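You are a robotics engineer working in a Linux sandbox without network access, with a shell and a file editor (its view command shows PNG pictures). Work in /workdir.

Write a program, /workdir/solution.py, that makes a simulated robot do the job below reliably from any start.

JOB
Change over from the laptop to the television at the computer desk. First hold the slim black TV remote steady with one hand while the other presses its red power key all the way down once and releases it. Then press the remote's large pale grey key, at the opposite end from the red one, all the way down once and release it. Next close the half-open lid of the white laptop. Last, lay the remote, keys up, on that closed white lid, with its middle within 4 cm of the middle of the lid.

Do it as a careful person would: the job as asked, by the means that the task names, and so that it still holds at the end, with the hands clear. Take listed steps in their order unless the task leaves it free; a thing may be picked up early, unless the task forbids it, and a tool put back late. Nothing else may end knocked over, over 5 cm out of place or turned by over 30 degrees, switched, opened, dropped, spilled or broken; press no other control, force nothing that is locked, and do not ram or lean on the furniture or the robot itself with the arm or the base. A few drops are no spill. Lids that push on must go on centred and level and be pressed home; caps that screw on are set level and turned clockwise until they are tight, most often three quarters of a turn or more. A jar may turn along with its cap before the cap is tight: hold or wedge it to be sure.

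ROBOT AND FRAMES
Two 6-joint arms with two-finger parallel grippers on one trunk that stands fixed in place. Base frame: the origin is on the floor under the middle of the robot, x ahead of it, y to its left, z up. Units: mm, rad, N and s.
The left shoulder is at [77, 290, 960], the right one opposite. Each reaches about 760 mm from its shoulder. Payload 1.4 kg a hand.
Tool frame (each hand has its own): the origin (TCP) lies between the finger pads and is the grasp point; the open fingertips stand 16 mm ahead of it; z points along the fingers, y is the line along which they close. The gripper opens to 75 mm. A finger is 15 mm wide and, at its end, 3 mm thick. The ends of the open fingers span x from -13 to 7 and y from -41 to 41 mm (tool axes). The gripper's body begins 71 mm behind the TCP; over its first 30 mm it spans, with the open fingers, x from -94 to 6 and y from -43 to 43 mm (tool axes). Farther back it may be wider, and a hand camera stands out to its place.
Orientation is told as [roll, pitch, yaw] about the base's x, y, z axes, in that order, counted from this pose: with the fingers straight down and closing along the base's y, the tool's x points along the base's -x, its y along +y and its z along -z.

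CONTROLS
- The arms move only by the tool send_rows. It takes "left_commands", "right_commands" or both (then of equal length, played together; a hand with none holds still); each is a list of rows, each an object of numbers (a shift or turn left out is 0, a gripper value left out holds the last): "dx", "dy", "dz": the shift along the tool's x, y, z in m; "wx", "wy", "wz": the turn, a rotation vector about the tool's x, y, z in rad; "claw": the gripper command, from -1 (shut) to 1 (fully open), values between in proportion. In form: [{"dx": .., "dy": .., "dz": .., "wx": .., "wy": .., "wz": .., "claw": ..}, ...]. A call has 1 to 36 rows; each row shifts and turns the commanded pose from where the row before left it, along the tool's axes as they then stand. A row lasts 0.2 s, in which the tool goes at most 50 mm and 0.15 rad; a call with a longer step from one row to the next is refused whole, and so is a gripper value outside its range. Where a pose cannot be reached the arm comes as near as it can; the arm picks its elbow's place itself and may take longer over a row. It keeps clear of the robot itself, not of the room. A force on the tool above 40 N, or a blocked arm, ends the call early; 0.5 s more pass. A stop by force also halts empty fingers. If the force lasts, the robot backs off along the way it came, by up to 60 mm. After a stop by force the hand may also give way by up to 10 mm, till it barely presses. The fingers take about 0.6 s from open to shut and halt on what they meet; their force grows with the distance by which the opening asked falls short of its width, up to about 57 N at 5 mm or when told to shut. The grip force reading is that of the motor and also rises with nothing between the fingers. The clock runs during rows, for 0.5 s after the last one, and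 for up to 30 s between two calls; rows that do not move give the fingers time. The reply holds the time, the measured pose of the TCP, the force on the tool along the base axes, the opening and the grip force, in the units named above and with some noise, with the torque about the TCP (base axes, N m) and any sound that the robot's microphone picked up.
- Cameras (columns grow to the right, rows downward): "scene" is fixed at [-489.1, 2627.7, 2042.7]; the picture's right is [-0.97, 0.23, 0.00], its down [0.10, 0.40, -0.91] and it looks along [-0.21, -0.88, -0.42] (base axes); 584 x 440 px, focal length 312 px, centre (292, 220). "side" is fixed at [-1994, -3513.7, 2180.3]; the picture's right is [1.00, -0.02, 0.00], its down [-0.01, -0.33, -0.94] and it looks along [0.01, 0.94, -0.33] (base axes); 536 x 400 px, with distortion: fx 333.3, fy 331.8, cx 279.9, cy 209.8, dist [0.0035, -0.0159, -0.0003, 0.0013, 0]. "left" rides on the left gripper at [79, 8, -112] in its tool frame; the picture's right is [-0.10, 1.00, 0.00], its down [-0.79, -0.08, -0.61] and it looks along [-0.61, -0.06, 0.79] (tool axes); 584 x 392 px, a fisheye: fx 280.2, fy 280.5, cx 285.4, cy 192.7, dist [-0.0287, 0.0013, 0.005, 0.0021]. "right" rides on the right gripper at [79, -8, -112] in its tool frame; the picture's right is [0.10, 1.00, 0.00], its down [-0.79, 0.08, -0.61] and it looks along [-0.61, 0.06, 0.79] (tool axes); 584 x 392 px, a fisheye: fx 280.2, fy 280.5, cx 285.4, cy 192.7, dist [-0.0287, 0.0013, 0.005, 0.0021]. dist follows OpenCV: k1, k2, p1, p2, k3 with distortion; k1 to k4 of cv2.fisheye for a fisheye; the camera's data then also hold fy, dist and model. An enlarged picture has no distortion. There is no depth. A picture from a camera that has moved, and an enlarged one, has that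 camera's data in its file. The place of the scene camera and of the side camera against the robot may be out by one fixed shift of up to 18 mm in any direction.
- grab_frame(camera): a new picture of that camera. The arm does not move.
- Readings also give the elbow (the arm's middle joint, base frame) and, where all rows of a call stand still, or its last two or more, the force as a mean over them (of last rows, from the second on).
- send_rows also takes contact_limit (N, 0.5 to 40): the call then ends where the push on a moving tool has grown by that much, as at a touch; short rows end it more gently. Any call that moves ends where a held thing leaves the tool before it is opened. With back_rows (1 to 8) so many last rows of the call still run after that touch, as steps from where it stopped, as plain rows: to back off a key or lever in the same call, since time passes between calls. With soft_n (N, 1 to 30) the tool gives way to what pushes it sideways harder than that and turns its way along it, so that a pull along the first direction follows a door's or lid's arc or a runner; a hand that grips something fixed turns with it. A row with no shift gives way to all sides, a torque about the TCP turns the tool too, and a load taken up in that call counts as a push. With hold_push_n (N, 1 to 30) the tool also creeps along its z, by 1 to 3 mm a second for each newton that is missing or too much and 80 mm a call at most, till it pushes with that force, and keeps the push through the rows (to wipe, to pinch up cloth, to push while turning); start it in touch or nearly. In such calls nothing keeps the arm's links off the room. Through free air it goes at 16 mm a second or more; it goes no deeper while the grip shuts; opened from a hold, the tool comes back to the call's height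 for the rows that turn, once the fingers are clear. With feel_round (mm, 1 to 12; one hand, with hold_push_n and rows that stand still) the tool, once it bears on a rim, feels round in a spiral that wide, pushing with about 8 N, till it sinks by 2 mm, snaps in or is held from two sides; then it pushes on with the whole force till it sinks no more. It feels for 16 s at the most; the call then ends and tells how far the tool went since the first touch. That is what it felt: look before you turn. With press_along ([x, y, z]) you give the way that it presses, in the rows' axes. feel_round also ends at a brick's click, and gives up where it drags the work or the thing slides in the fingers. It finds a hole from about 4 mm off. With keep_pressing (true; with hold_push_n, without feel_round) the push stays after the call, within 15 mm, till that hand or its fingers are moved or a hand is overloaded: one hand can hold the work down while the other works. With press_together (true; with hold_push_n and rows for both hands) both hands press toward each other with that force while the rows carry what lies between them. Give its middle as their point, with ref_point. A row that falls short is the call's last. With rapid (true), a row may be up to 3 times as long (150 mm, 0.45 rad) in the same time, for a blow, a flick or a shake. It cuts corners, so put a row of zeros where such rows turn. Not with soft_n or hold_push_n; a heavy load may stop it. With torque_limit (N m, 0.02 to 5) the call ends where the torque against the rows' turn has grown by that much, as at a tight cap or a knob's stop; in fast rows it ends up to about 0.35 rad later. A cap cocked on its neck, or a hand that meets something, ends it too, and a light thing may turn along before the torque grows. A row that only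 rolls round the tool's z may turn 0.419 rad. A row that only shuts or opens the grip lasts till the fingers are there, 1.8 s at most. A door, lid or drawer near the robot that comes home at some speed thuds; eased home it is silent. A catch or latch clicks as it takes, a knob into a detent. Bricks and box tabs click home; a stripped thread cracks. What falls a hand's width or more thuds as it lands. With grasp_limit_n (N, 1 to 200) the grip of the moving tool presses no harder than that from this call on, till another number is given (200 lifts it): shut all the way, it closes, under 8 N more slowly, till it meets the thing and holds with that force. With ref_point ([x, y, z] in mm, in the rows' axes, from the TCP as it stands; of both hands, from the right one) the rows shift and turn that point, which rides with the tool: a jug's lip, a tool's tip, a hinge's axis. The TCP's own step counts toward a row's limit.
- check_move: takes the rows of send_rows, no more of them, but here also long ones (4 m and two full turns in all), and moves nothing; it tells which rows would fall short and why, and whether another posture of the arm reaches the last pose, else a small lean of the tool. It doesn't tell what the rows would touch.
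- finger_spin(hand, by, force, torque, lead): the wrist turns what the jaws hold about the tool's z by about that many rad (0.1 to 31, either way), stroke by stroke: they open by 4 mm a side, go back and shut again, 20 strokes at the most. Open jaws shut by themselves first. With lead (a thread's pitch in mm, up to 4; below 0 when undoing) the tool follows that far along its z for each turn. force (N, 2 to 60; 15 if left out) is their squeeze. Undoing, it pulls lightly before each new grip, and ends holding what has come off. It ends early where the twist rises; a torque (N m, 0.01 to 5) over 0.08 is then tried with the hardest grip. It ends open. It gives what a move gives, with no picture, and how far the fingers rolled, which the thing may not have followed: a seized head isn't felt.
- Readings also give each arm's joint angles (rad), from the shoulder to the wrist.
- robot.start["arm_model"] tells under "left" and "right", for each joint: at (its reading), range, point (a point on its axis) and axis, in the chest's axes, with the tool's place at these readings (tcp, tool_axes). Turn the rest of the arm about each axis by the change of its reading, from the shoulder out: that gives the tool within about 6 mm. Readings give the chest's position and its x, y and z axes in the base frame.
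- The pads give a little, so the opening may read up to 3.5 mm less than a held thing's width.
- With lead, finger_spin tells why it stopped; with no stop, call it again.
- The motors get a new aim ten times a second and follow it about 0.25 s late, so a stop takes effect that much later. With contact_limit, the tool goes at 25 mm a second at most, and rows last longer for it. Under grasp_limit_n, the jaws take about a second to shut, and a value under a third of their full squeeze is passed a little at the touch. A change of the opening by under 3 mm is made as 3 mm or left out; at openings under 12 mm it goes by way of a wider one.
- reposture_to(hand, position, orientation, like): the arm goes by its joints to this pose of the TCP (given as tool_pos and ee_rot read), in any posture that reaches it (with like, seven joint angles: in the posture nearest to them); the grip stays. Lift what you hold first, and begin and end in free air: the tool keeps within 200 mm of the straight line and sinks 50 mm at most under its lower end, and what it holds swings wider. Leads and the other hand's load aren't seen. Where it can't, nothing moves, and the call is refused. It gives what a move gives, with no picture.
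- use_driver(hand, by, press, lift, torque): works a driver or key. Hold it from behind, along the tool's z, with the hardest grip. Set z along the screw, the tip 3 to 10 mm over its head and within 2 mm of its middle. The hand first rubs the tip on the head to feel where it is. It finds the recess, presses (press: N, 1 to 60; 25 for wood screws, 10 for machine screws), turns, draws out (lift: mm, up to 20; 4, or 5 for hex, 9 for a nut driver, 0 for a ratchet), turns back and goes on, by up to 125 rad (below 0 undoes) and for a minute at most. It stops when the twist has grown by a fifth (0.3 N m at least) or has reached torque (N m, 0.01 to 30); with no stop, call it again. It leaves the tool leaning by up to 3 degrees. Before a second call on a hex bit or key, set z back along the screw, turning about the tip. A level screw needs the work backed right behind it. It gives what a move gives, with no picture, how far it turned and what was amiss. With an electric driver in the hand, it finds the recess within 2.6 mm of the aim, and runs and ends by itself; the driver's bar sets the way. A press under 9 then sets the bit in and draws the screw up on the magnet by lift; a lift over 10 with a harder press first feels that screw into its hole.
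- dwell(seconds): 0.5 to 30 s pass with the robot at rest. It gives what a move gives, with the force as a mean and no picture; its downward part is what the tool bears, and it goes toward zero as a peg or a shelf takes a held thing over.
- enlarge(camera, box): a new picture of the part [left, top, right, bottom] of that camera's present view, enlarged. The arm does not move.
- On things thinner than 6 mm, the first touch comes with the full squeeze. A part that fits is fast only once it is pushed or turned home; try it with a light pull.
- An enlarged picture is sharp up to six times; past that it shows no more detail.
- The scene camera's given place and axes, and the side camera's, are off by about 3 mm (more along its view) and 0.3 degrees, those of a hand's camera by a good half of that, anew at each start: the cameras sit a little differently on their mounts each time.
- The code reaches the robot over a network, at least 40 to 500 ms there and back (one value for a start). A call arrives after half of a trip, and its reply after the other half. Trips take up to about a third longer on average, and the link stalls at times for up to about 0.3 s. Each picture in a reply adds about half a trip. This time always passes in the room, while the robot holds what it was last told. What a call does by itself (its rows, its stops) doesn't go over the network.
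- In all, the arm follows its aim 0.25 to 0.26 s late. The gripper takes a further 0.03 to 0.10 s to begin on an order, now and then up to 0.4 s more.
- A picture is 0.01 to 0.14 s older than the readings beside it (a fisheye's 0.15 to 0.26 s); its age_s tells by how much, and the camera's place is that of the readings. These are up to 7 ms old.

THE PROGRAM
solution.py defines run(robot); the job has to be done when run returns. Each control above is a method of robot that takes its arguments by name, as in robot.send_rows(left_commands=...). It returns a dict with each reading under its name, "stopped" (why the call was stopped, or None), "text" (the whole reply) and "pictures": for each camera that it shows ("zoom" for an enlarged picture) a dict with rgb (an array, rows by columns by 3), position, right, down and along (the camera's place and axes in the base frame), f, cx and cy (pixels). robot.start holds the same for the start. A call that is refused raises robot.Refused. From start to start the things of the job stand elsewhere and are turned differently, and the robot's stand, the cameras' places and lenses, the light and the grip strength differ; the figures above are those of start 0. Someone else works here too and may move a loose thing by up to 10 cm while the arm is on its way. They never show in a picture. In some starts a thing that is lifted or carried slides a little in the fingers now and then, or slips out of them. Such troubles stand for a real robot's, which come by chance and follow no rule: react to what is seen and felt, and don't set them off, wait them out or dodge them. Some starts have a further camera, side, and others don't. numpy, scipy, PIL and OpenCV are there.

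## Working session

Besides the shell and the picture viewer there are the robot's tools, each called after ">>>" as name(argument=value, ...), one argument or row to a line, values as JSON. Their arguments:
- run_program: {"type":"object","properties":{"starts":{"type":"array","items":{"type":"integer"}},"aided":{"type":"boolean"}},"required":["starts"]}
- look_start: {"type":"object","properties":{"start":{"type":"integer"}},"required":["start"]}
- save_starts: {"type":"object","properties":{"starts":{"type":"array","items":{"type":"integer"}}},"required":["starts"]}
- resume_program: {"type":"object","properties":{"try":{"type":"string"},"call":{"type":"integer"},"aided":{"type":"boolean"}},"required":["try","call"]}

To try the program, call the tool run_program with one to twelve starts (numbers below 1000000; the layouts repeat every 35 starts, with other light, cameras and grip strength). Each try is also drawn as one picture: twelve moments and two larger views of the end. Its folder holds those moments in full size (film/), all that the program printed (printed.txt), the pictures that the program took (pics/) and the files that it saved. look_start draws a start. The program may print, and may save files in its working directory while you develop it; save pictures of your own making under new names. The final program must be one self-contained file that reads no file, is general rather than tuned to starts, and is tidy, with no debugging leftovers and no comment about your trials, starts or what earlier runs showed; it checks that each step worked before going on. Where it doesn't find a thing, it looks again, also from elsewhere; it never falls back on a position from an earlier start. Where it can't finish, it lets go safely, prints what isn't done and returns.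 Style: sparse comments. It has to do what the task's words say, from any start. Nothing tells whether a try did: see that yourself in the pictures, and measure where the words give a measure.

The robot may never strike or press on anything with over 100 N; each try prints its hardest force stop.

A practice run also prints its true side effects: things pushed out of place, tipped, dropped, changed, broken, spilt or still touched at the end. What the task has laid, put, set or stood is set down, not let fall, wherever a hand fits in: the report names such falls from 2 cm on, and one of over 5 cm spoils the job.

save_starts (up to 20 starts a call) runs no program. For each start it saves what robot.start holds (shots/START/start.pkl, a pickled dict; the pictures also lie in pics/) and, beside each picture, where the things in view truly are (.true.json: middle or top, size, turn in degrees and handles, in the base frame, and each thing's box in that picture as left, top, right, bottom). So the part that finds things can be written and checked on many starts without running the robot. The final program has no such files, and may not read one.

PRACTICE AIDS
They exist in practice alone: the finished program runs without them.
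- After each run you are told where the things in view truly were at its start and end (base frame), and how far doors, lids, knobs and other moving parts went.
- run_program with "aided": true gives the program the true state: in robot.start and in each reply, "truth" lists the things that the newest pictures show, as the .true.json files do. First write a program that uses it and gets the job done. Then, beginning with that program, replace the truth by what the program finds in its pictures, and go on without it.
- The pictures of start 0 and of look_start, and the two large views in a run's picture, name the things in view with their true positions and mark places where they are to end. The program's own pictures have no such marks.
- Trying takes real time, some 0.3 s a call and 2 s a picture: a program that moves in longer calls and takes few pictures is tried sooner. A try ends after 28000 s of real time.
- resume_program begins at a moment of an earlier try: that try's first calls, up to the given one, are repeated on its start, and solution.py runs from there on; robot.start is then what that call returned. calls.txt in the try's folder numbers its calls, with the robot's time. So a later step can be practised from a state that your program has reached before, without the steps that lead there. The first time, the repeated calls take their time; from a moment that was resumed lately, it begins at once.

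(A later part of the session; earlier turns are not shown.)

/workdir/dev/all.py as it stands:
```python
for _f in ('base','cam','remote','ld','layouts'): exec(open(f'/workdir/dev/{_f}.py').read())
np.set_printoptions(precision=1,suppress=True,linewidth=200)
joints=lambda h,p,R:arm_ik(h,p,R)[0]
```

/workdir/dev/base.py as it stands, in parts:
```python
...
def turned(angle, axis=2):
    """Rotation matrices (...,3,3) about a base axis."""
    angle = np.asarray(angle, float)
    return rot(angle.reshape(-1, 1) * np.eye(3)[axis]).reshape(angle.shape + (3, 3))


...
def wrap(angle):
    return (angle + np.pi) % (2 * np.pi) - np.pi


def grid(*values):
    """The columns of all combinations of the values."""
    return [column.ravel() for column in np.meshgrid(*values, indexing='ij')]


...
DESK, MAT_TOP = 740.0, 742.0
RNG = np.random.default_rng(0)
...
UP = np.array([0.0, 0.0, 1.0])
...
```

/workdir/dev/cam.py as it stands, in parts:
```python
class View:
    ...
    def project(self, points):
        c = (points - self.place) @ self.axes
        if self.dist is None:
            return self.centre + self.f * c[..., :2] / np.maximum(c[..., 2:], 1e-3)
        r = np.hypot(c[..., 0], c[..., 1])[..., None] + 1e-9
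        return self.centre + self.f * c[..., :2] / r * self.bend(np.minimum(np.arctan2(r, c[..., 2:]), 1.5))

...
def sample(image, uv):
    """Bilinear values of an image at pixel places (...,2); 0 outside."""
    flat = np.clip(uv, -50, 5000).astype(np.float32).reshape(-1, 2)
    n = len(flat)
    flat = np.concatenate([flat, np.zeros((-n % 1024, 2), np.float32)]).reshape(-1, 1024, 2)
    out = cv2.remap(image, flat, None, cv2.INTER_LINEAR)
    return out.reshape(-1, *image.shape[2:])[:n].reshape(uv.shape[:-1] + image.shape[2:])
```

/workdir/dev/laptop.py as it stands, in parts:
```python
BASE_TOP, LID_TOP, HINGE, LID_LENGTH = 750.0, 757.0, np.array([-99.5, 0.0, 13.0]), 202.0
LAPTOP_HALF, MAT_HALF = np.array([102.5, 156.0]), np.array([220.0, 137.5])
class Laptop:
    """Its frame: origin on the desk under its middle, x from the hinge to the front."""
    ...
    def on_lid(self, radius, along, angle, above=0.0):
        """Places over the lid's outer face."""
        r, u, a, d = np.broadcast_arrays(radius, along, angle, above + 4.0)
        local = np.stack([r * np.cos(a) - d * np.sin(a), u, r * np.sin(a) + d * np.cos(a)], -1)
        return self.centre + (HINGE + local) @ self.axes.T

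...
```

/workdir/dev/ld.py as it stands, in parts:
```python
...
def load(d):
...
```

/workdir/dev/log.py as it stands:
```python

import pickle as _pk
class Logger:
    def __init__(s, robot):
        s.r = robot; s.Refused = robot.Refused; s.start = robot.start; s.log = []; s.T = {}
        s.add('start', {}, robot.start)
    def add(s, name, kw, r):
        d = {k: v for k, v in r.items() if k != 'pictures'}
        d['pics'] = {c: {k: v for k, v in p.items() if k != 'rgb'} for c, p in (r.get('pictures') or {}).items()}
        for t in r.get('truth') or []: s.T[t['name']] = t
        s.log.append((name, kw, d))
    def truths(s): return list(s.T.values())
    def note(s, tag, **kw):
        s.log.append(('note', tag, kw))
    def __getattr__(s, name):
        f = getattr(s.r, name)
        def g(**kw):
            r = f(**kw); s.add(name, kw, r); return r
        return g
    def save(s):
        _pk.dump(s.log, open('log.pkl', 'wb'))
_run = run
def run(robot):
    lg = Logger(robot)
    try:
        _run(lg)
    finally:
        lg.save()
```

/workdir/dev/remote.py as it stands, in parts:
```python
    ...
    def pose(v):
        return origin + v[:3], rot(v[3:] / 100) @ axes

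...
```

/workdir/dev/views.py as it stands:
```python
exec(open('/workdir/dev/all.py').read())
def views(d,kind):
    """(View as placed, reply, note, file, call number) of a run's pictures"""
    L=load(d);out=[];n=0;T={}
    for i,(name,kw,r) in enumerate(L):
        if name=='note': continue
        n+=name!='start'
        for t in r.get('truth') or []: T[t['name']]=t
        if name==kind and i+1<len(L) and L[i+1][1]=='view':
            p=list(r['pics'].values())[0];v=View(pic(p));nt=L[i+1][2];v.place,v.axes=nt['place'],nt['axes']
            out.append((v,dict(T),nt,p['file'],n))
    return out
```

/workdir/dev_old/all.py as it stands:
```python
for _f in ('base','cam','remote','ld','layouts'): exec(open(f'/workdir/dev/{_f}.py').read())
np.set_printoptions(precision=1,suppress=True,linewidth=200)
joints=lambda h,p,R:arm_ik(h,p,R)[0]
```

View /workdir/tmp/m.png

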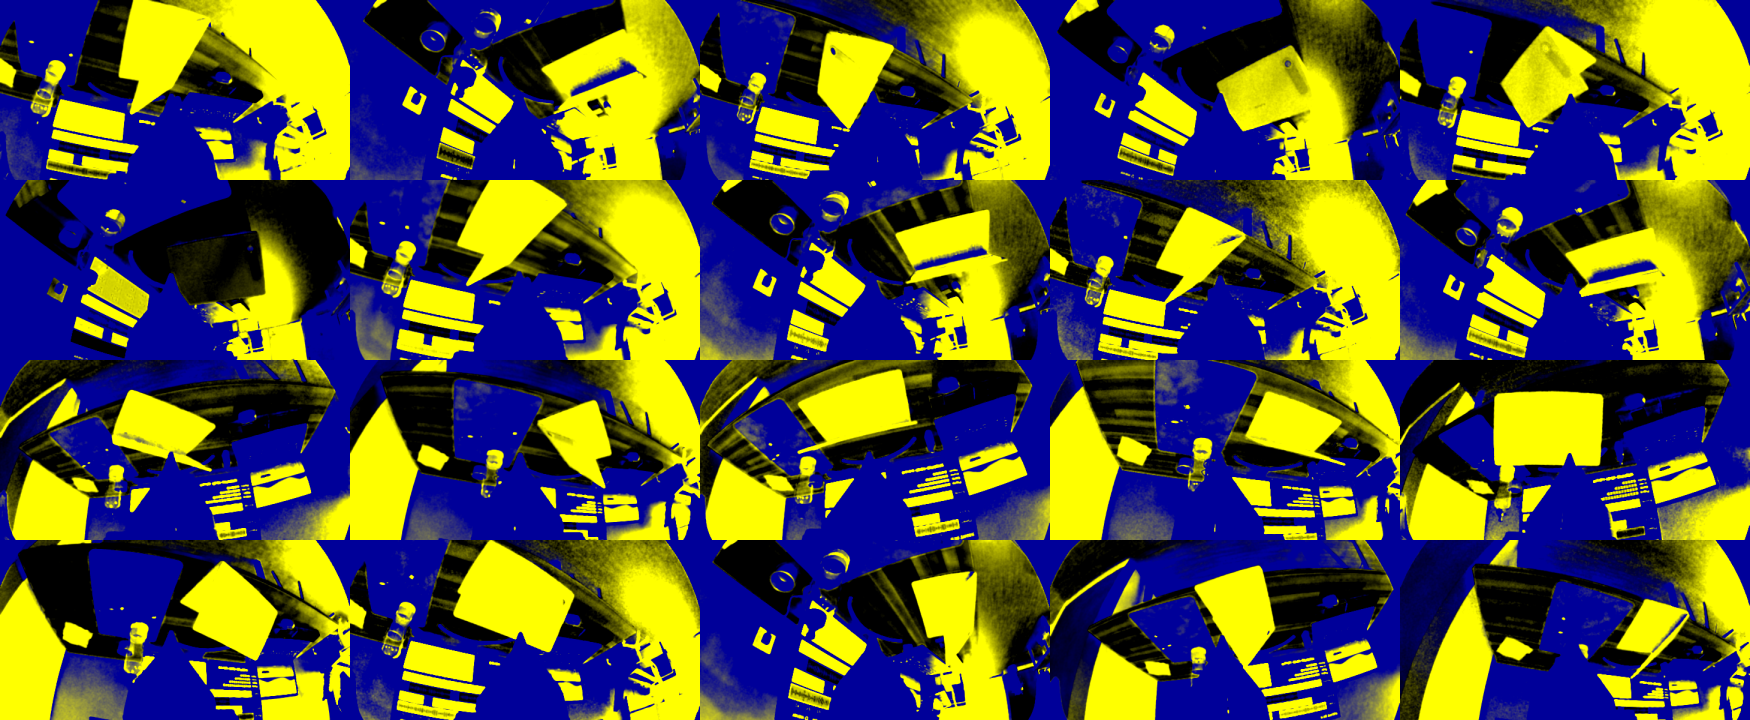

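```bash
cd /workdir && cat > tmp/a.py <<'E'
import pickle,glob,numpy as np
for d in sorted(glob.glob('/workdir/runs/01[2378]_*')):
    try: L=pickle.load(open(d+'/log.pkl','rb'))
    except: continue
    P={};held=False;n=0;out=[]
    for name,kw,r in L:
        if name=='note': continue
        n+=name!='start'
        if any(30<r.get(h+'_finger_gap',0)<45 for h in('left','right')): P.pop('tv remote',None);held=True
        elif 'left_finger_gap' in r: held=False
        for t in r.get('truth') or []:
            nm=t['name']
            if nm in('tv remote','white laptop','computer mouse','clear sports bottle') and not(held and nm=='tv remote'):
                c=np.array(t['centre'])
                if nm in P and np.linalg.norm(c-P[nm])>8: out.append((n,nm,P[nm].tolist(),c.tolist()))
                P[nm]=c
    if out: print(d[14:],out)
E
python3 tmp/a.py; cat runs/018_start3/printed.txt | head -5; head -c 600 runs/018_start3/calls.txt
```

```text
013_start1 [(34, 'tv remote', [335.0, -141.0, 751.0], [343.0, -135.0, 751.0])]
013_start14 [(99, 'tv remote', [341.0, -167.0, 751.0], [307.0, -178.0, 751.0]), (100, 'tv remote', [307.0, -178.0, 751.0], [269.0, -189.0, 751.0])]
018_start14 [(14, 'tv remote', [381.0, -207.0, 751.0], [357.0, -206.0, 751.0]), (15, 'tv remote', [357.0, -206.0, 751.0], [286.0, -202.0, 751.0])]
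018_start33 [(17, 'tv remote', [480.0, -212.0, 751.0], [486.0, -263.0, 751.0])]
Not done: lay the remote on the lid (the remote does not lie on the middle of the lid).
1 1.6 s send_rows
2 1.8 s grab_frame
3 2.2 s enlarge
4 4.2 s send_rows
5 4.3 s grab_frame
6 4.7 s enlarge
7 7.6 s send_rows
8 12.7 s send_rows
9 12.9 s grab_frame
10 13.3 s enlarge
11 13.7 s grab_frame
12 14.0 s enlarge
13 19.2 s send_rows
14 26.2 s send_rows
15 28.7 s send_rows
16 28.9 s enlarge
17 30.9 s send_rows
18 31.1 s enlarge
19 32.8 s send_rows
20 33.9 s send_rows
21 35.4 s send_rows
22 35.6 s enlarge
23 37.0 s send_rows
24 37.2 s enlarge
25 39.1 s send_rows
26 39.3 s enlarge
27 41.3 s send_rows
28 41.5 s enlarge
29 43.5 s send_rows
30 43.6 s enlarge
31 45.0 s send_rows
32 46.1 s send
```

```bash
cd /workdir
cat > dev/outline.py <<'E'


def rim(half, step):
    """Points round a rectangle, and their outward normals."""
    points, normals = [], []
    for axis, side in zip(*grid((0, 1), (-1, 1))):
        count = round(2 * half[1 - axis] / step)
        along = (np.arange(count) + 0.5) / count * 2 - 1
        points.append(np.roll(np.c_[0 * along + side, along], axis, 1) * half)
        normals.append(np.roll(np.c_[0 * along + side, 0 * along], axis, 1))
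    return np.concatenate(points), np.concatenate(normals)


def level(xy, z):
    return np.concatenate([xy, np.broadcast_to(z, xy.shape[:-1])[..., None]], -1)


class Sight:
    """A hand camera's view past the shut fingers, as log brightness and paleness."""

    def __init__(self, view, free):
        self.view = view
        colour = np.log(cv2.GaussianBlur(view.rgb.astype(np.float32), (0, 0), 0.7) + 4)
        red, green, blue = np.moveaxis(colour, -1, 0)
        self.image = np.dstack([green - np.percentile(green[free], 90), green - red, blue - green, free]).astype(np.float32)

    def across(self, poses, inner, outer):
        """Brightness inside an outline at poses (x, y, yaw), the steps in brightness and colour over it, and where it is seen."""
        a, b = (sample(self.image, self.view.project(points @ np.swapaxes(turned(poses[:, 2]), 1, 2) + level(poses[:, None, :2], DESK)))
                for points in (inner, outer))
        return (a[..., 0], *np.moveaxis(a - b, -1, 0)[:3], np.minimum(a[..., 3], b[..., 3]) > 0.99)


def laptop_edges(sight, poses, band):
    """Evidence for each piece of the outline of laptops (x, y, yaw, lid angle), and its weight."""
    points, normals = rim(LAPTOP_HALF, 52)
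    tilt = turned(-poses[:, 3], 1)
    inner, outer = (np.concatenate([np.tile(level(xy, 6.0), (len(poses), 1, 1)),
                                    HINGE + level(xy + (LID_LENGTH / 2, 0), 1.0) @ np.swapaxes(tilt, 1, 2)], 1)
                    for xy in (points - band * normals, points + band * normals))
    light, brighter, greener, bluer, seen = sight.across(poses, inner, outer)
    eye = (sight.view.place - level(poses[:, None, :2], DESK)) @ turned(poses[:, 2])
    for a, b in ((eye - 6 * UP, outer - 6 * UP), ((eye - HINGE) @ tilt - (LID_LENGTH / 2, 0, 0), (outer - HINGE) @ tilt - (LID_LENGTH / 2, 0, 0))):
        reach = a[..., 2:] / (a[..., 2:] - b[..., 2:] + 1e-6)
        seen &= (np.abs(a + reach * (b - a))[..., :2] > LAPTOP_HALF).any(-1) | (reach[..., 0] < 0)
    edge = np.clip(np.maximum(np.minimum(greener / 0.08, 0.5 + bluer / 0.2), brighter / 0.4), 0, 1) * np.clip(light / 0.3 + 3.5, 0, 1)
    return edge, seen * np.minimum(0.5 + poses[:, 3:], 1)


def mat_edges(sight, poses, band):
    points, normals = rim(MAT_HALF, 45)
    _, brighter, greener, bluer, seen = sight.across(poses, level(points - band * normals, 2.0), level(points + band * normals, 2.0))
    return np.clip(np.minimum(-brighter / 0.5, bluer / 0.15), 0, 1), seen


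def mouse_edges(sight, poses, band):
    turn = np.arange(20) * np.pi / 10
    ring = np.c_[np.cos(turn), np.sin(turn)]
    light, brighter, _, _, seen = sight.across(poses, level(ring * (MOUSE_HALF - band), 14.0), level(ring * (MOUSE_HALF + band), 14.0))
    return np.clip(np.minimum(-brighter / 0.5, -light / 0.5 - 2), 0, 1), seen


def climb(edges, sights, poses, spread, band, low, high):
    """The pose, among those given and others tried round the best of them, whose outline the pictures bear out best."""
    for step in range(9):
        poses = np.clip(poses, low, high)
        worth = np.concatenate([sum(((edge - 0.3) * weight).sum(1) for edge, weight in (edges(sight, part, band) for sight in sights))
                                for part in np.array_split(poses, 1 + len(poses) // 4000)])
        best = poses[np.argsort(-worth)[:max(150 >> step, 10)]]
        poses = np.r_[best, best[RNG.integers(len(best), size=900)] + RNG.normal(size=(900, len(spread))) * spread * 0.75 ** step]
    return best[0]


def find_outline(edges, sights, low, high, count=30000):
    """Pose of an outline within bounds, and the share of it that is borne out. Each view has its own error, so their fits are averaged."""
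    spread = np.array([14.0, 14.0, 0.08, 0.08])[:len(low)]
    wide = np.where(np.arange(len(low)) == 2, 0.3, 0)
    bounds = low - wide, high + wide
    rough = climb(edges, sights, RNG.uniform(low, high, (count, len(low))), spread, 11.0, *bounds)
    fits, weights, shares = [], [], []
    for sight in sights:
        fits.append(climb(edges, [sight], rough[None], spread / 2, 5.0, np.maximum(bounds[0], rough - 2 * spread), np.minimum(bounds[1], rough + 2 * spread)))
        edge, weight = edges(sight, fits[-1][None], 5.0)
        weights.append((edge * weight).sum() ** 2 + 1e-6)
        shares.append((edge * weight).sum() / (weight.sum() + 2))
    return np.average(fits, 0, weights), np.average(shares, 0, weights)
E
sed -i 's/^LAPTOP_HALF, MAT_HALF = .*/LAPTOP_HALF, MAT_HALF, MOUSE_HALF = np.array([102.5, 156.0]), np.array([220.0, 137.5]), np.array([30.0, 50.0])/' dev/laptop.py
cat > dev/vis.py <<'E'
import time,sys
exec(open('/workdir/dev/views.py').read())
for _f in ('laptop','outline'): exec(open(f'/workdir/dev/{_f}.py').read())
def free(v):
    vv,u=np.indices(v.rgb.shape[:2]);u=np.abs(u-285.)
    return (vv>2)&(np.hypot(u,vv-192)<275)&(vv<np.minimum(145+1.5*u,270))
def lap_truth(T):
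    c=np.array(T['white laptop']['centre']);f=c-T['white laptop lid']['pivot'];return np.array([c[0],c[1],math.atan2(f[1],f[0]),np.radians(T['white laptop lid']['now'])])
def draw(v,pose,col,im=None):
    im=v.rgb[:,:,::-1].copy() if im is None else im;L=Laptop(*pose);p,_=rim(LAPTOP_HALF,12)
    for P in (L.centre+level(p,8.)@L.axes.T,L.on_lid(p[:,0]+101,p[:,1],pose[3],-3)):
        for u in v.project(P): cv2.circle(im,(int(u[0]),int(u[1])),1,col,-1)
    return im
E
cat > tmp/a.py <<'E'
exec(open('/workdir/dev/vis.py').read())
ims=[]
for d in sorted(glob.glob('/workdir/runs/018_*')):
    V=views(d,'grab_frame');S=[Sight(v,free(v)) for v,*_ in V[2:4]];T=V[3][1];t=lap_truth(T);t0=time.time()
    p,sh=find_outline(laptop_edges,S,np.array([300,-250,-np.pi,.35]),np.array([760,420,np.pi,1.3]))
    e=p-t;e[2]=wrap(e[2]);print(d[14:],e[:2],np.degrees(e[2:]),round(sh,2),'%.1fs'%(time.time()-t0),flush=True)
    for s in S: ims.append(cv2.resize(draw(s.view,p,(255,0,0))[:300],(350,180),interpolation=cv2.INTER_AREA))
cv2.imwrite('/workdir/tmp/m.png',np.vstack([np.hstack(ims[i:i+5]) for i in range(0,20,5)]))
E
python3 tmp/a.py
```

```text
018_start1 [8.9 8.9] [-0.5 -0.7] 0.78 1.5s
018_start14 [ 4.6 11.9] [-0.5  1.6] 0.88 1.4s
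018_start20 [ 1.2 14. ] [0.6 0.6] 0.89 1.4s
018_start22 [8.6 4.9] [ 0.6 -0.6] 0.8 1.3s
018_start27 [15.6  3.3] [-1.2 -1.8] 0.77 1.3s
018_start3 [6.1 4.8] [-1.3  0.5] 0.85 1.2s
018_start33 [ 5.9 11.7] [  1.5 -20.4] 0.75 1.3s
018_start6 [-4.2 10.4] [ 3.4 -0.8] 0.93 1.2s
018_start8 [7.1 7.3] [ 0.2 -0.6] 0.91 1.2s
018_start9 [ 5.5 10.2] [0.3 1. ] 0.83 1.2s
```

```bash
cd /workdir && ls -la . dev && cat build.sh && wc -l dev/*.py && cat dev/base.py dev/cam.py
```

```text
.:
total 116
drwxr-xr-x  9 agent agent  4096 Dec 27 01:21 .
drwxr-xr-x 22 root  root   4096 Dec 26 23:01 ..
-rw-r--r--  1 agent agent    99 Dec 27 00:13 build.sh
drwxr-xr-x  2 agent agent  4096 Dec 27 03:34 dev
drwxr-xr-x  2 agent agent  4096 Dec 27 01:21 dev_old
-rw-r--r--  1 agent agent   816 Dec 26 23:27 k.py
-rw-r--r--  1 agent agent   567 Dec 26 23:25 mont.py
drwxr-xr-x  2 agent agent  4096 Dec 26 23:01 pics
drwxr-xr-x 38 agent agent  4096 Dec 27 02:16 runs
drwxr-xr-x 37 agent agent  4096 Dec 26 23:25 shots
-rw-r--r--  1 agent agent 50972 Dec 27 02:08 solution.py
drwxr-xr-x  3 agent agent  4096 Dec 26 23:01 start0
-rw-r--r--  1 agent agent  2818 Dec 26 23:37 study.py
-rw-r--r--  1 agent agent   762 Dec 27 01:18 t.py
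-rw-r--r--  1 agent agent  1270 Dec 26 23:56 t2.py
-rw-r--r--  1 agent agent   739 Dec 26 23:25 tab.py
drwxr-xr-x  2 agent agent  4096 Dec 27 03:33 tmp

dev:
total 168
drwxr-xr-x 2 agent agent  4096 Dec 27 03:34 .
drwxr-xr-x 9 agent agent  4096 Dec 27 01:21 ..
-rw-r--r-- 1 agent agent  1430 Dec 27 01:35 aided.py
-rw-r--r-- 1 agent agent   191 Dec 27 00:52 all.py
-rw-r--r-- 1 agent agent  6936 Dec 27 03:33 base.py
-rw-r--r-- 1 agent agent   538 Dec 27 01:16 body.py
-rw-r--r-- 1 agent agent   982 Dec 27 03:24 calls.py
-rw-r--r-- 1 agent agent  2171 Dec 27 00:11 cam.py
-rw-r--r-- 1 agent agent  1822 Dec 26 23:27 e1.py
-rw-r--r-- 1 agent agent   905 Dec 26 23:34 e2.py
-rw-r--r-- 1 agent agent  3169 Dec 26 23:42 e3.py
-rw-r--r-- 1 agent agent   801 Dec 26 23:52 e4.py
-rw-r--r-- 1 agent agent  2647 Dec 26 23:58 e5.py
-rw-r--r-- 1 agent agent  1924 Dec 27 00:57 e6.py
-rw-r--r-- 1 agent agent  1644 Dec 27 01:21 e7.py
-rw-r--r-- 1 agent agent  1540 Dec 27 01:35 e8.py
-rw-r--r-- 1 agent agent 21394 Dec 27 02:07 job.py
-rw-r--r-- 1 agent agent  1268 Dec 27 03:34 laptop.py
-rw-r--r-- 1 agent agent   758 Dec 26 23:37 layouts.py
-rw-r--r-- 1 agent agent   708 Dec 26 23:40 ld.py
-rw-r--r-- 1 agent agent   930 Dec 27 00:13 log.py
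-rw-r--r-- 1 agent agent  6037 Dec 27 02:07 mock.py
-rw-r--r-- 1 agent agent   210 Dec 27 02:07 mockall.sh
-rw-r--r-- 1 agent agent   553 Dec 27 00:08 mont.py
-rw-r--r-- 1 agent agent  4870 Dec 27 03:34 outline.py
-rw-r--r-- 1 agent agent  6415 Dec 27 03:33 remote.py
-rw-r--r-- 1 agent agent 11531 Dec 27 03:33 rig.py
-rw-r--r-- 1 agent agent   777 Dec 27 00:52 show.py
-rw-r--r-- 1 agent agent   555 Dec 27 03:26 views.py
-rw-r--r-- 1 agent agent   762 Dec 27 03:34 vis.py
cd /workdir/dev; cat base.py cam.py remote.py laptop.py rig.py job.py "$@" log.py > ../solution.py
   31 dev/aided.py
    3 dev/all.py
  163 dev/base.py
   10 dev/body.py
   14 dev/calls.py
   52 dev/cam.py
   34 dev/e1.py
   18 dev/e2.py
   55 dev/e3.py
   15 dev/e4.py
   47 dev/e5.py
   31 dev/e6.py
   28 dev/e7.py
   27 dev/e8.py
  427 dev/job.py
   30 dev/laptop.py
   19 dev/layouts.py
   15 dev/ld.py
   28 dev/log.py
   77 dev/mock.py
   12 dev/mont.py
   86 dev/outline.py
  117 dev/remote.py
  231 dev/rig.py
   16 dev/show.py
   12 dev/views.py
   13 dev/vis.py
 1611 total
import copy
import math
import numpy as np
import cv2
from scipy.optimize import least_squares
from scipy.spatial.distance import cdist
from scipy.spatial.transform import Rotation

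DOWN = np.diag([-1.0, 1.0, -1.0])


def rot(v):
    return Rotation.from_rotvec(v).as_matrix()


def rotvec(R):
    return Rotation.from_matrix(R).as_rotvec()


def unit(v):
    v = np.asarray(v, float)
    return v / np.linalg.norm(v)


def rpy_matrix(rpy):
    return Rotation.from_euler('xyz', rpy).as_matrix() @ DOWN


def turned(angle, axis=2):
    """Rotation matrices (...,3,3) about a base axis."""
    angle = np.asarray(angle, float)
    return rot(angle.reshape(-1, 1) * np.eye(3)[axis]).reshape(angle.shape + (3, 3))


def heading(axes):
    return np.arctan2(axes[..., 1, 0], axes[..., 0, 0])


def wrap(angle):
    return (angle + np.pi) % (2 * np.pi) - np.pi


def grid(*values):
    """The columns of all combinations of the values."""
    return [column.ravel() for column in np.meshgrid(*values, indexing='ij')]


def tool_axes(az, tilt, roll=0.0):
    """Fingers leaning by tilt toward azimuth az, turned by roll about their own axis."""
    return turned(az) @ turned(-np.asarray(tilt), 1) @ DOWN @ turned(roll)


def rows_between(p0, R0, p1, R1, step, turn=0.14):
    w = rotvec(R0.T @ R1)
    n = max(1, math.ceil(np.linalg.norm(p1 - p0) / step), math.ceil(np.linalg.norm(w) / turn))
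    rows = []
    for i in range(n):
        R = R0 @ rot(w * i / n)
        d = R.T @ (p1 - p0) / n / 1000
        rows.append(dict(zip(('dx', 'dy', 'dz', 'wx', 'wy', 'wz'), map(float, (*d, *(w / n))))))
    return rows


SIDE = {'left': 1.0, 'right': -1.0}
UPPER, FORE, FORE_BEND = 264.0, math.hypot(245.0, 60.0), math.atan2(60.0, 245.0)
LINK5, HAND, CRANK = 74.0, 166.3, 44.0
LOW = np.array([-2.583, -1.536, 0.42, -1.536, -1.536, -2.059])
HIGH = np.array([2.583, 2.059, 3.054, 1.536, 1.536, 2.059])


def arm_ik(hand, p, R):
    """Joint angles, spare reach and the points shoulder, elbow, wrist, hand root for tool poses (...,3), (...,3,3)."""
    x, z = R[..., 0], R[..., 2]
    root = p - HAND * z - CRANK * x
    base = np.array([60.0, 300.0 * SIDE[hand], 960.0])
    az = np.arctan2(root[..., 1] - base[1], root[..., 0] - base[0])
    zero = np.zeros_like(az)
    out = np.stack([np.cos(az), np.sin(az), zero], -1)
    n = np.stack([-np.sin(az), np.cos(az), zero], -1)
    up = np.array([0.0, 0.0, 1.0])
    swing = np.arcsin(np.clip((z * n).sum(-1), -1, 1))
    dip = np.arctan2(-z[..., 2], (z * out).sum(-1))
    d = np.cos(dip)[..., None] * out - np.sin(dip)[..., None] * up
    wrist = root - LINK5 * d
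    shoulder = base + 20.0 * out
    r, h = ((wrist - shoulder) * out).sum(-1), wrist[..., 2] - base[2]
    far = np.hypot(r, h)
    bend = np.arccos(np.clip((far ** 2 - UPPER ** 2 - FORE ** 2) / (2 * UPPER * FORE), -1, 1))
    rise = np.arctan2(h, r) + np.arctan2(FORE * np.sin(bend), UPPER + FORE * np.cos(bend))
    elbow = shoulder + UPPER * (np.cos(rise)[..., None] * out + np.sin(rise)[..., None] * up)
    q2, q3 = np.pi / 2 - rise, bend + FORE_BEND
    x0 = np.cross(n, d)
    roll = np.arctan2((np.cross(x0, x) * z).sum(-1), (x0 * x).sum(-1))
    q = np.stack([az, q2, q3, dip - (q2 + q3 - np.pi / 2), swing, roll], -1)
    return q, UPPER + FORE - far, np.stack([shoulder, elbow, wrist, root], -2)


def hand_balls(hand, gap):
    """Balls (x, y, z, radius) in the tool frame that cover the hand; the first two are the fingertips."""
    g = gap / 2
    finger = [(0, 1, 9, 7), (-6, 4, -10, 12), (-12, 9, -36, 16), (-38, 9, -38, 16), (-64, 11, -47, 14),
              (-88, 11, -51, 13), (-12, 12, -64, 15), (-50, 12, -64, 15), (-86, 12, -66, 15)]
    balls = [(x, s * (g + y), z, r) for x, y, z, r in finger for s in (1, -1)]
    balls += [(x, y, -73, 21) for x in (-18, -50, -82) for y in (-22, 22)]
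    balls += [(-88, 0, -96, 16), (-44, 0, -105, 31), (-44, 0, -135, 31), (-44, 0, -166, 32)]
    balls += [(79, 8 * SIDE[hand], -122, 19), (50, 5 * SIDE[hand], -128, 9), (25, 0, -128, 9), (0, 0, -128, 9)]
    return np.array(balls, float)


def arm_balls(hand, p, R, gap):
    """Ball centres (...,n,3), their radii and the joints' margin (rad, below 0 where out of reach)."""
    q, spare, pts = arm_ik(hand, p, R)
    shoulder, elbow, wrist, root = (pts[..., i, :] for i in range(4))
    own = hand_balls(hand, gap)
    centres = p[..., None, :] + np.einsum('...ij,nj->...ni', R, own[:, :3])
    side = np.stack([-np.sin(q[..., 0]), np.cos(q[..., 0]), 0 * spare], -1)
    motor = root + 62.0 * np.cross((root - wrist) / LINK5, side)
    links = [motor, (wrist + root) / 2] + [wrist + t * (elbow - wrist) for t in np.linspace(0, 1, 7)]
    links += [elbow + t * (shoulder - elbow) for t in (0.25, 0.5, 0.75)]
    radii = np.r_[own[:, 3], 43.0, 33.0, [37.0] * (len(links) - 2)]
    margin = np.minimum(np.minimum(q - LOW, HIGH - q).min(-1), (spare - 4) / 150.0)
    return np.concatenate([centres, np.stack(links, -2)], -2), radii, margin


def arm_fk(hand, q):
    az, q2, q3, q4, swing, roll = (q[..., i, None] for i in range(6))
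    zero = np.zeros_like(az)
    out = np.concatenate([np.cos(az), np.sin(az), zero], -1)
    n = np.concatenate([-np.sin(az), np.cos(az), zero], -1)
    up = np.array([0.0, 0.0, 1.0])
    fore, dip = q2 + q3 - FORE_BEND, q2 + q3 + q4 - np.pi / 2
    d = np.cos(dip) * out - np.sin(dip) * up
    root = (np.array([60.0, 300.0 * SIDE[hand], 960.0]) + LINK5 * d
            + (20.0 + UPPER * np.sin(q2) + FORE * np.sin(fore)) * out + (UPPER * np.cos(q2) + FORE * np.cos(fore)) * up)
    z = np.cos(swing) * d + np.sin(swing) * n
    x0 = np.cross(n, d)
    x = np.cos(roll) * x0 + np.sin(roll) * np.cross(z, x0)
    return root + HAND * z + CRANK * x, np.stack([x, np.cross(z, x), z], -1)


def upright_box(centre, half, yaw=0.0):
    return np.array(centre, float), turned(yaw), np.array(half, float)


def box_distance(points, box):
    centre, axes, half = box
    q = np.abs((points - centre) @ axes) - half
    return np.linalg.norm(np.maximum(q, 0), axis=-1) + np.minimum(q.max(-1), 0)


DESK, MAT_TOP = 740.0, 742.0
RNG = np.random.default_rng(0)
LEVER = np.array([400.0, 400.0, 350.0, 240.0, 190.0, 170.0])
PLAY = np.radians([0.2, 0.7, 0.4, 0.25, 0.3, 0.3])
STIFFNESS = np.array([80.0, 80.0, 80.0, 8.0, 8.0, 8.0])
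OFFSET_SPREAD = np.radians([1.2, 0.8, 1.0, 1.8, 2.5, 2.5])
TIP = np.array([0.0, 0.0, 16.0])
UP = np.array([0.0, 0.0, 1.0])
# What the robot keeps its arms out of, and how many of the balls next to the shoulder are exempt.
BODY = [(upright_box((0, 0, 430), (163, 900, 430)), 3), (upright_box((0, 0, 480), (105, 340, 480)), 3),
        (upright_box((60, 0, 900), (65, 365, 115)), 10), (upright_box((0, 0, 1300), (70, 70, 400)), 1)]
REST = {hand: (np.array([300.0, 330.0 * side, 1095.0]), tool_axes(0.1 * side, 0.48)) for hand, side in SIDE.items()}
LOOKOUT = {hand: (np.array([300.0, 190.0 * side, 1085.0]), tool_axes(-0.15 * side, 0.42)) for hand, side in SIDE.items()}


class View:
    """A picture with its camera; points are in the base frame."""

    def __init__(self, pic):
        self.rgb = np.asarray(pic['rgb'])
        self.place = np.array(pic['position'], float)
        u, _, vt = np.linalg.svd(np.array([pic['right'], pic['down'], pic['along']], float).T)
        self.axes = u @ vt
        self.f = np.array([pic['f'], pic.get('fy', pic['f'])], float)
        self.centre = np.array([pic['cx'], pic['cy']], float) - 0.5
        self.dist = np.asarray(pic['dist'], float) if pic.get('model') == 'fisheye' else None

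    def moved(self, shift, turn):
        view = copy.copy(self)
        view.place, view.axes = shift + turn @ self.place, turn @ self.axes
        return view

    def bend(self, t):
        return t * (1 + sum(k * t ** (2 * i + 2) for i, k in enumerate(self.dist)))

    def project(self, points):
        c = (points - self.place) @ self.axes
        if self.dist is None:
            return self.centre + self.f * c[..., :2] / np.maximum(c[..., 2:], 1e-3)
        r = np.hypot(c[..., 0], c[..., 1])[..., None] + 1e-9
        return self.centre + self.f * c[..., :2] / r * self.bend(np.minimum(np.arctan2(r, c[..., 2:]), 1.5))

    def rays(self, pixels):
        xy = (np.asarray(pixels, float) - self.centre) / self.f
        r = np.linalg.norm(xy, axis=-1, keepdims=True) + 1e-9
        if self.dist is None:
            t = np.arctan(r)
        else:
            t = r.copy()
            for _ in range(5):
                t += r - self.bend(t)
        return np.concatenate([xy / r * np.sin(t), np.cos(t)], -1) @ self.axes.T

    def on_plane(self, pixels, z):
        d = self.rays(pixels)
        return self.place + d * (z - self.place[2]) / np.minimum(d[..., 2:], -1e-3)


def sample(image, uv):
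    """Bilinear values of an image at pixel places (...,2); 0 outside."""
    flat = np.clip(uv, -50, 5000).astype(np.float32).reshape(-1, 2)
    n = len(flat)
    flat = np.concatenate([flat, np.zeros((-n % 1024, 2), np.float32)]).reshape(-1, 1024, 2)
    out = cv2.remap(image, flat, None, cv2.INTER_LINEAR)
    return out.reshape(-1, *image.shape[2:])[:n].reshape(uv.shape[:-1] + image.shape[2:])
```

```bash
cd /workdir && cat dev/rig.py
```

```text
class Unfinished(Exception):
    pass


def joints(hand, p, R):
    return arm_ik(hand, p, R)[0]


def other(hand):
    return 'left' if hand == 'right' else 'right'


def find_route(start, goal, room_at, scale, detours):
    """Four way points from start to goal with room all along; less of it will do near the two ends."""
    ends = room_at(np.array([start, goal]))
    t = np.linspace(0, 1, 13)[1:, None]

    def spare(routes):
        states = (routes[:, :-1, None] + t * np.diff(routes, axis=1)[:, :, None]).reshape(len(routes), -1, len(start))
        away = [np.linalg.norm((states - state) * scale, axis=-1) for state in (start, goal)]
        need = [np.minimum(end + far, max(end, 0) + 0.1 * far) - 4 for end, far in zip(ends, away)]
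        return (room_at(states) - np.minimum(np.minimum(*need), 35.0)).min(-1)

    best = np.linspace(start, goal, 4)
    room = spare(best[None])[0]
    for trial in range(14):
        if room >= 0:
            break
        via = detours(start + np.sort(RNG.uniform(0, 1, (40, 2, 1)), axis=1) * (goal - start), trial)
        routes = np.concatenate([np.tile(start, (40, 1, 1)), via, np.tile(goal, (40, 1, 1))], 1)
        rooms = spare(routes)
        i = np.argmax(np.minimum(rooms, 0) * 50 - np.linalg.norm(np.diff(routes, axis=1) * scale, axis=-1).sum(1))
        if rooms[i] > room:
            best, room = routes[i], rooms[i]
    if room < -15:
        return None
    steps = [2 + int(np.linalg.norm((b - a) * scale) / 22) for a, b in zip(best[:-1], best[1:])]
    return np.concatenate([np.linspace(a, b, n)[1:] for a, b, n in zip(best[:-1], best[1:], steps)])


class Rig:
    """Both arms, moved in true coordinates: the read joints plus offsets learnt from looks at the remote."""

    def __init__(self, robot):
        self.robot, self.reading, self.clicks = robot, robot.start, 0
        self.state = np.zeros(15)
        self.cover = np.diag(np.r_[np.tile(OFFSET_SPREAD, 2), 1e3, 1e3, 3.0] ** 2)
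        self.slack = {hand: np.zeros(6) for hand in SIDE}
        self.sag = {hand: np.zeros(6) for hand in SIDE}
        self.boxes = {'desk': upright_box((0, 0, 0), (2e3, 2e3, MAT_TOP))}
        self.lens = {}
        for hand in SIDE:
            p, R = arm_fk(hand, self.read_joints(hand))
            self.lens[hand] = View(robot.start['pictures'][hand]).moved(-R.T @ p, R.T)

    def offsets(self, hand):
        return self.state[:6] if hand == 'left' else self.state[6:12]

    def read_joints(self, hand):
        return joints(hand, np.array(self.reading[hand + '_tool_pos']), rpy_matrix(self.reading[hand + '_ee_rot']))

    def pose(self, hand):
        return arm_fk(hand, self.read_joints(hand) + self.offsets(hand))

    def tip(self, hand):
        p, R = self.pose(hand)
        return p + R @ TIP

    def gap(self, hand):
        return self.reading[hand + '_finger_gap']

    def send(self, hand, rows, **options):
        for i in range(0, len(rows), 36):
            self.reading = self.robot.send_rows(**{hand + '_commands': rows[i:i + 36]}, **options)
            self.clicks += sum(line.count('click') for line in self.reading['text'].split('\n') if line.startswith('heard'))
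            if self.reading['stopped'] or 'out of reach' in self.reading['text']:
                self.slack[hand] = np.zeros(6)
                return False
        return True

    def follow(self, hand, path, free=True):
        """Runs through true joint angles. Each joint's aim leads by its play and by a sag learnt from free moves."""
        start = now = self.read_joints(hand)
        aim, lead, moved, rows = now + self.slack[hand], self.slack[hand], False, []
        for q in np.atleast_2d(path) - self.offsets(hand):
            moving = np.abs(q - now) > 0.15 * PLAY
            play = PLAY * np.sign(q - now) * np.minimum(0.45 + np.abs(q - start) / 0.014, 1)
            lead, now, moved = np.where(moving, self.sag[hand] + play, lead), np.where(moving, q, now), moved | moving
            rows += rows_between(*arm_fk(hand, aim), *arm_fk(hand, now + lead), 45.0)
            aim = now + lead
        if not self.send(hand, rows + [{}]):
            return False
        self.slack[hand] = aim - self.read_joints(hand)
        if free:
            self.sag[hand] += 0.6 * np.clip(now - self.read_joints(hand), -0.02, 0.02) * moved
        self.robot.note('follow', hand=hand, q0=start, q1=self.read_joints(hand), aim=aim, lead=lead, want=now, free=free)
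        return True

    def nudge(self, hand, *steps):
        """Moves the aim alone, without a stop; a step is a shift and a growth (N) of the fingertips' downward push."""
        q = self.read_joints(hand)
        (p, R), (P, A) = arm_fk(hand, q), arm_fk(hand, q + 1e-5 * np.eye(6))
        give = -(P + A @ TIP - p - R @ TIP)[:, 2] / 1e-2 / STIFFNESS
        aim, rows = q + self.slack[hand], []
        for shift, push in steps:
            p, R = arm_fk(hand, aim)
            aim = joints(hand, p + shift, R) + push * give
            rows += rows_between(p, R, *arm_fk(hand, aim), 5.0, 0.02)
        if self.send(hand, rows + [{}]):
            self.slack[hand] = aim - self.read_joints(hand)

    def glide(self, hand, p, R, step=15.0, free=True):
        """Straight toward a pose, by step mm a row."""
        p0, R0 = self.pose(hand)
        w = rotvec(R0.T @ R)
        n = max(1, math.ceil(np.linalg.norm(p - p0) / step), math.ceil(np.linalg.norm(w) / 0.08))
        t = np.arange(1, n + 1)[:, None] / n
        return self.follow(hand, joints(hand, p0 + t * (p - p0), R0 @ rot(t * w)), free)

    def move(self, hand, p, R, within=3.0, step=15.0):
        """Straight to a pose, with corrections; gives the distance that is left."""
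        for _ in range(4):
            done = self.glide(hand, p, R, step)
            miss = np.linalg.norm(self.pose(hand)[0] - p)
            if miss < within or miss > 15 or not done:
                break
        return miss

    def rise(self, hand, by):
        p, R = self.pose(hand)
        heights = [h for h in np.linspace(by, 0, 5) if arm_balls(hand, p + h * UP, R, 0)[2] > 0.02]
        self.glide(hand, p + max(heights, default=by / 2) * UP, R, free=False)

    def clearance(self, hand, p, R, gap, touch=(), skip=(), partner=True):
        """Free room (mm) round the arm at tool poses; the fingertips may meet the things named in touch."""
        centres, radii, margin = arm_balls(hand, p, R, gap)
        as_read = arm_balls(hand, *arm_fk(hand, joints(hand, p, R) - self.offsets(hand)), gap)
        margin = np.minimum(margin, as_read[2])
        for box, spared in BODY:
            apart = box_distance(as_read[0][..., :-spared, :], box) - radii[:-spared]
            margin = np.minimum(margin, (apart.min(-1) - 4) / 200)
        room = np.where(margin > 0, 10 + 250 * margin, np.maximum(1000 * margin, -100))
        for name in self.boxes.keys() - set(skip):
            apart = box_distance(centres, self.boxes[name]) - radii
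            if name in touch:
                apart[..., :4], apart[..., 4:18] = np.inf, apart[..., 4:18] * 2.5
            room = np.minimum(room, apart.min(-1))
        if partner:
            theirs, their_radii, _ = arm_balls(other(hand), *self.pose(other(hand)), self.gap(other(hand)))
            apart = cdist(centres.reshape(-1, 3), theirs) - their_radii
            room = np.minimum(room, (apart.min(-1).reshape(centres.shape[:-1]) - radii).min(-1))
        return room

    def travel(self, hand, p, R):
        """To a pose through free air, round the known things; False if it did not get there."""
        high = joints(hand, *REST[hand])

        def detours(via, trial):
            via = via + RNG.uniform(0, 1, (len(via), 2, 1)) * (high - via) + RNG.normal(0, 0.03 * trial, via.shape)
            return np.clip(via, LOW + 0.1, HIGH - 0.1)

        for _ in range(3):
            path = find_route(self.read_joints(hand) + self.offsets(hand), joints(hand, p, R),
                              lambda q: self.clearance(hand, *arm_fk(hand, q), self.gap(hand)), LEVER, detours)
            if path is None:
                return False
            if self.follow(hand, path):
                return np.linalg.norm(self.pose(hand)[0] - p) < 35
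            if self.reading['stopped']:
                self.rise(hand, 30)
        return False

    def fingers(self, hand, gap, **options):
        self.send(hand, [{'claw': float(np.clip(gap / 37.5 - 1, -1, 1))}, {}, {}], **options)
        return self.gap(hand)

    def in_sight(self, hand, p, R, points):
        """The share of the points that the hand's camera sees past its shut fingers, at tool poses."""
        uv = self.lens[hand].project((points - p[..., None, :]) @ R)
        u, v = np.moveaxis(np.abs(uv - self.lens[hand].project(TIP) * (1, 0)), -1, 0)
        return ((uv[..., 1] > 8) & (u < 230) & (v < np.minimum(145 + 1.5 * u, 280))).mean(-1)

    def placed(self, hand, pic):
        """The view of a picture just taken, with its camera where it truly is."""
        (p0, R0), (p1, R1) = arm_fk(hand, self.read_joints(hand)), self.pose(hand)
        view = View(pic).moved(p1 - R1 @ R0.T @ p0, R1 @ R0.T)
        self.robot.note('view', hand=hand, place=view.place, axes=view.axes, state=self.state.copy(), gap=self.gap(hand))
        return view

    def look(self, hand):
        return self.placed(hand, self.robot.grab_frame(camera=hand)['pictures'][hand])

    def zoom(self, hand, points):
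        """An enlarged view of the given places."""
        view = self.lens[hand].moved(*self.pose(hand))
        height, width = view.rgb.shape[:2]
        uv = np.clip(view.project(np.asarray(points)), 0, (width, height))
        half = int(np.clip(np.ptp(uv, axis=0).max() / 2, 45, 130))
        u, v = np.clip((uv.min(0) + uv.max(0)) / 2, half, (width - half, height - half)).astype(int).tolist()
        return self.placed(hand, self.robot.enlarge(camera=hand, box=[u - half, v - half, u + half, v + half])['pictures']['zoom'])

    def expect_remote(self, origin, axes):
        self.state[12:] = origin[0], origin[1], heading(axes)
        self.cover[12:, :] = self.cover[:, 12:] = 0
        self.cover[12:, 12:] = np.diag([300.0 ** 2, 300.0 ** 2, 1.0])

    def learn(self, hand, view, origin, axes, top):
        """Kalman step on the joint offsets and on the place of the remote, which lies level at a known height."""
        q = self.read_joints(hand) + self.offsets(hand)
        p, R = arm_fk(hand, q)
        P, A = arm_fk(hand, q + 1e-5 * np.eye(6))
        spin = rotvec(A @ R.T) / 1e-5
        H = np.zeros((6, 15))
        H[:, slice(0, 6) if hand == 'left' else slice(6, 12)] = -np.r_[((P - p) / 1e-5 + np.cross(spin, origin - p)).T, spin.T]
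        H[0, 12] = H[1, 13] = H[5, 14] = 1
        sight = view.place - origin
        slant = 0.006 + 0.002 / max(np.hypot(*unit(sight)[:2]), 0.15)
        shift = 1.2 + np.linalg.norm(sight) / 250
        noise = np.diag(np.array([shift, shift, shift, slant, slant, 0.006]) ** 2)
        for _ in range(2):
            miss = np.r_[origin - np.r_[self.state[12:14], top], rotvec(axes @ turned(-self.state[14]))]
            S = H @ self.cover @ H.T + noise
            if miss @ np.linalg.solve(S, miss) < 30 and abs(miss[5]) < 0.3:
                self.state += self.cover @ H.T @ np.linalg.solve(S, miss)
                self.cover -= self.cover @ H.T @ np.linalg.solve(S, H @ self.cover)
                break
            self.expect_remote(origin, axes)
        p1, R1 = self.pose(hand)
        return p1 + R1 @ R.T @ (origin - p), R1 @ R.T @ axes
```

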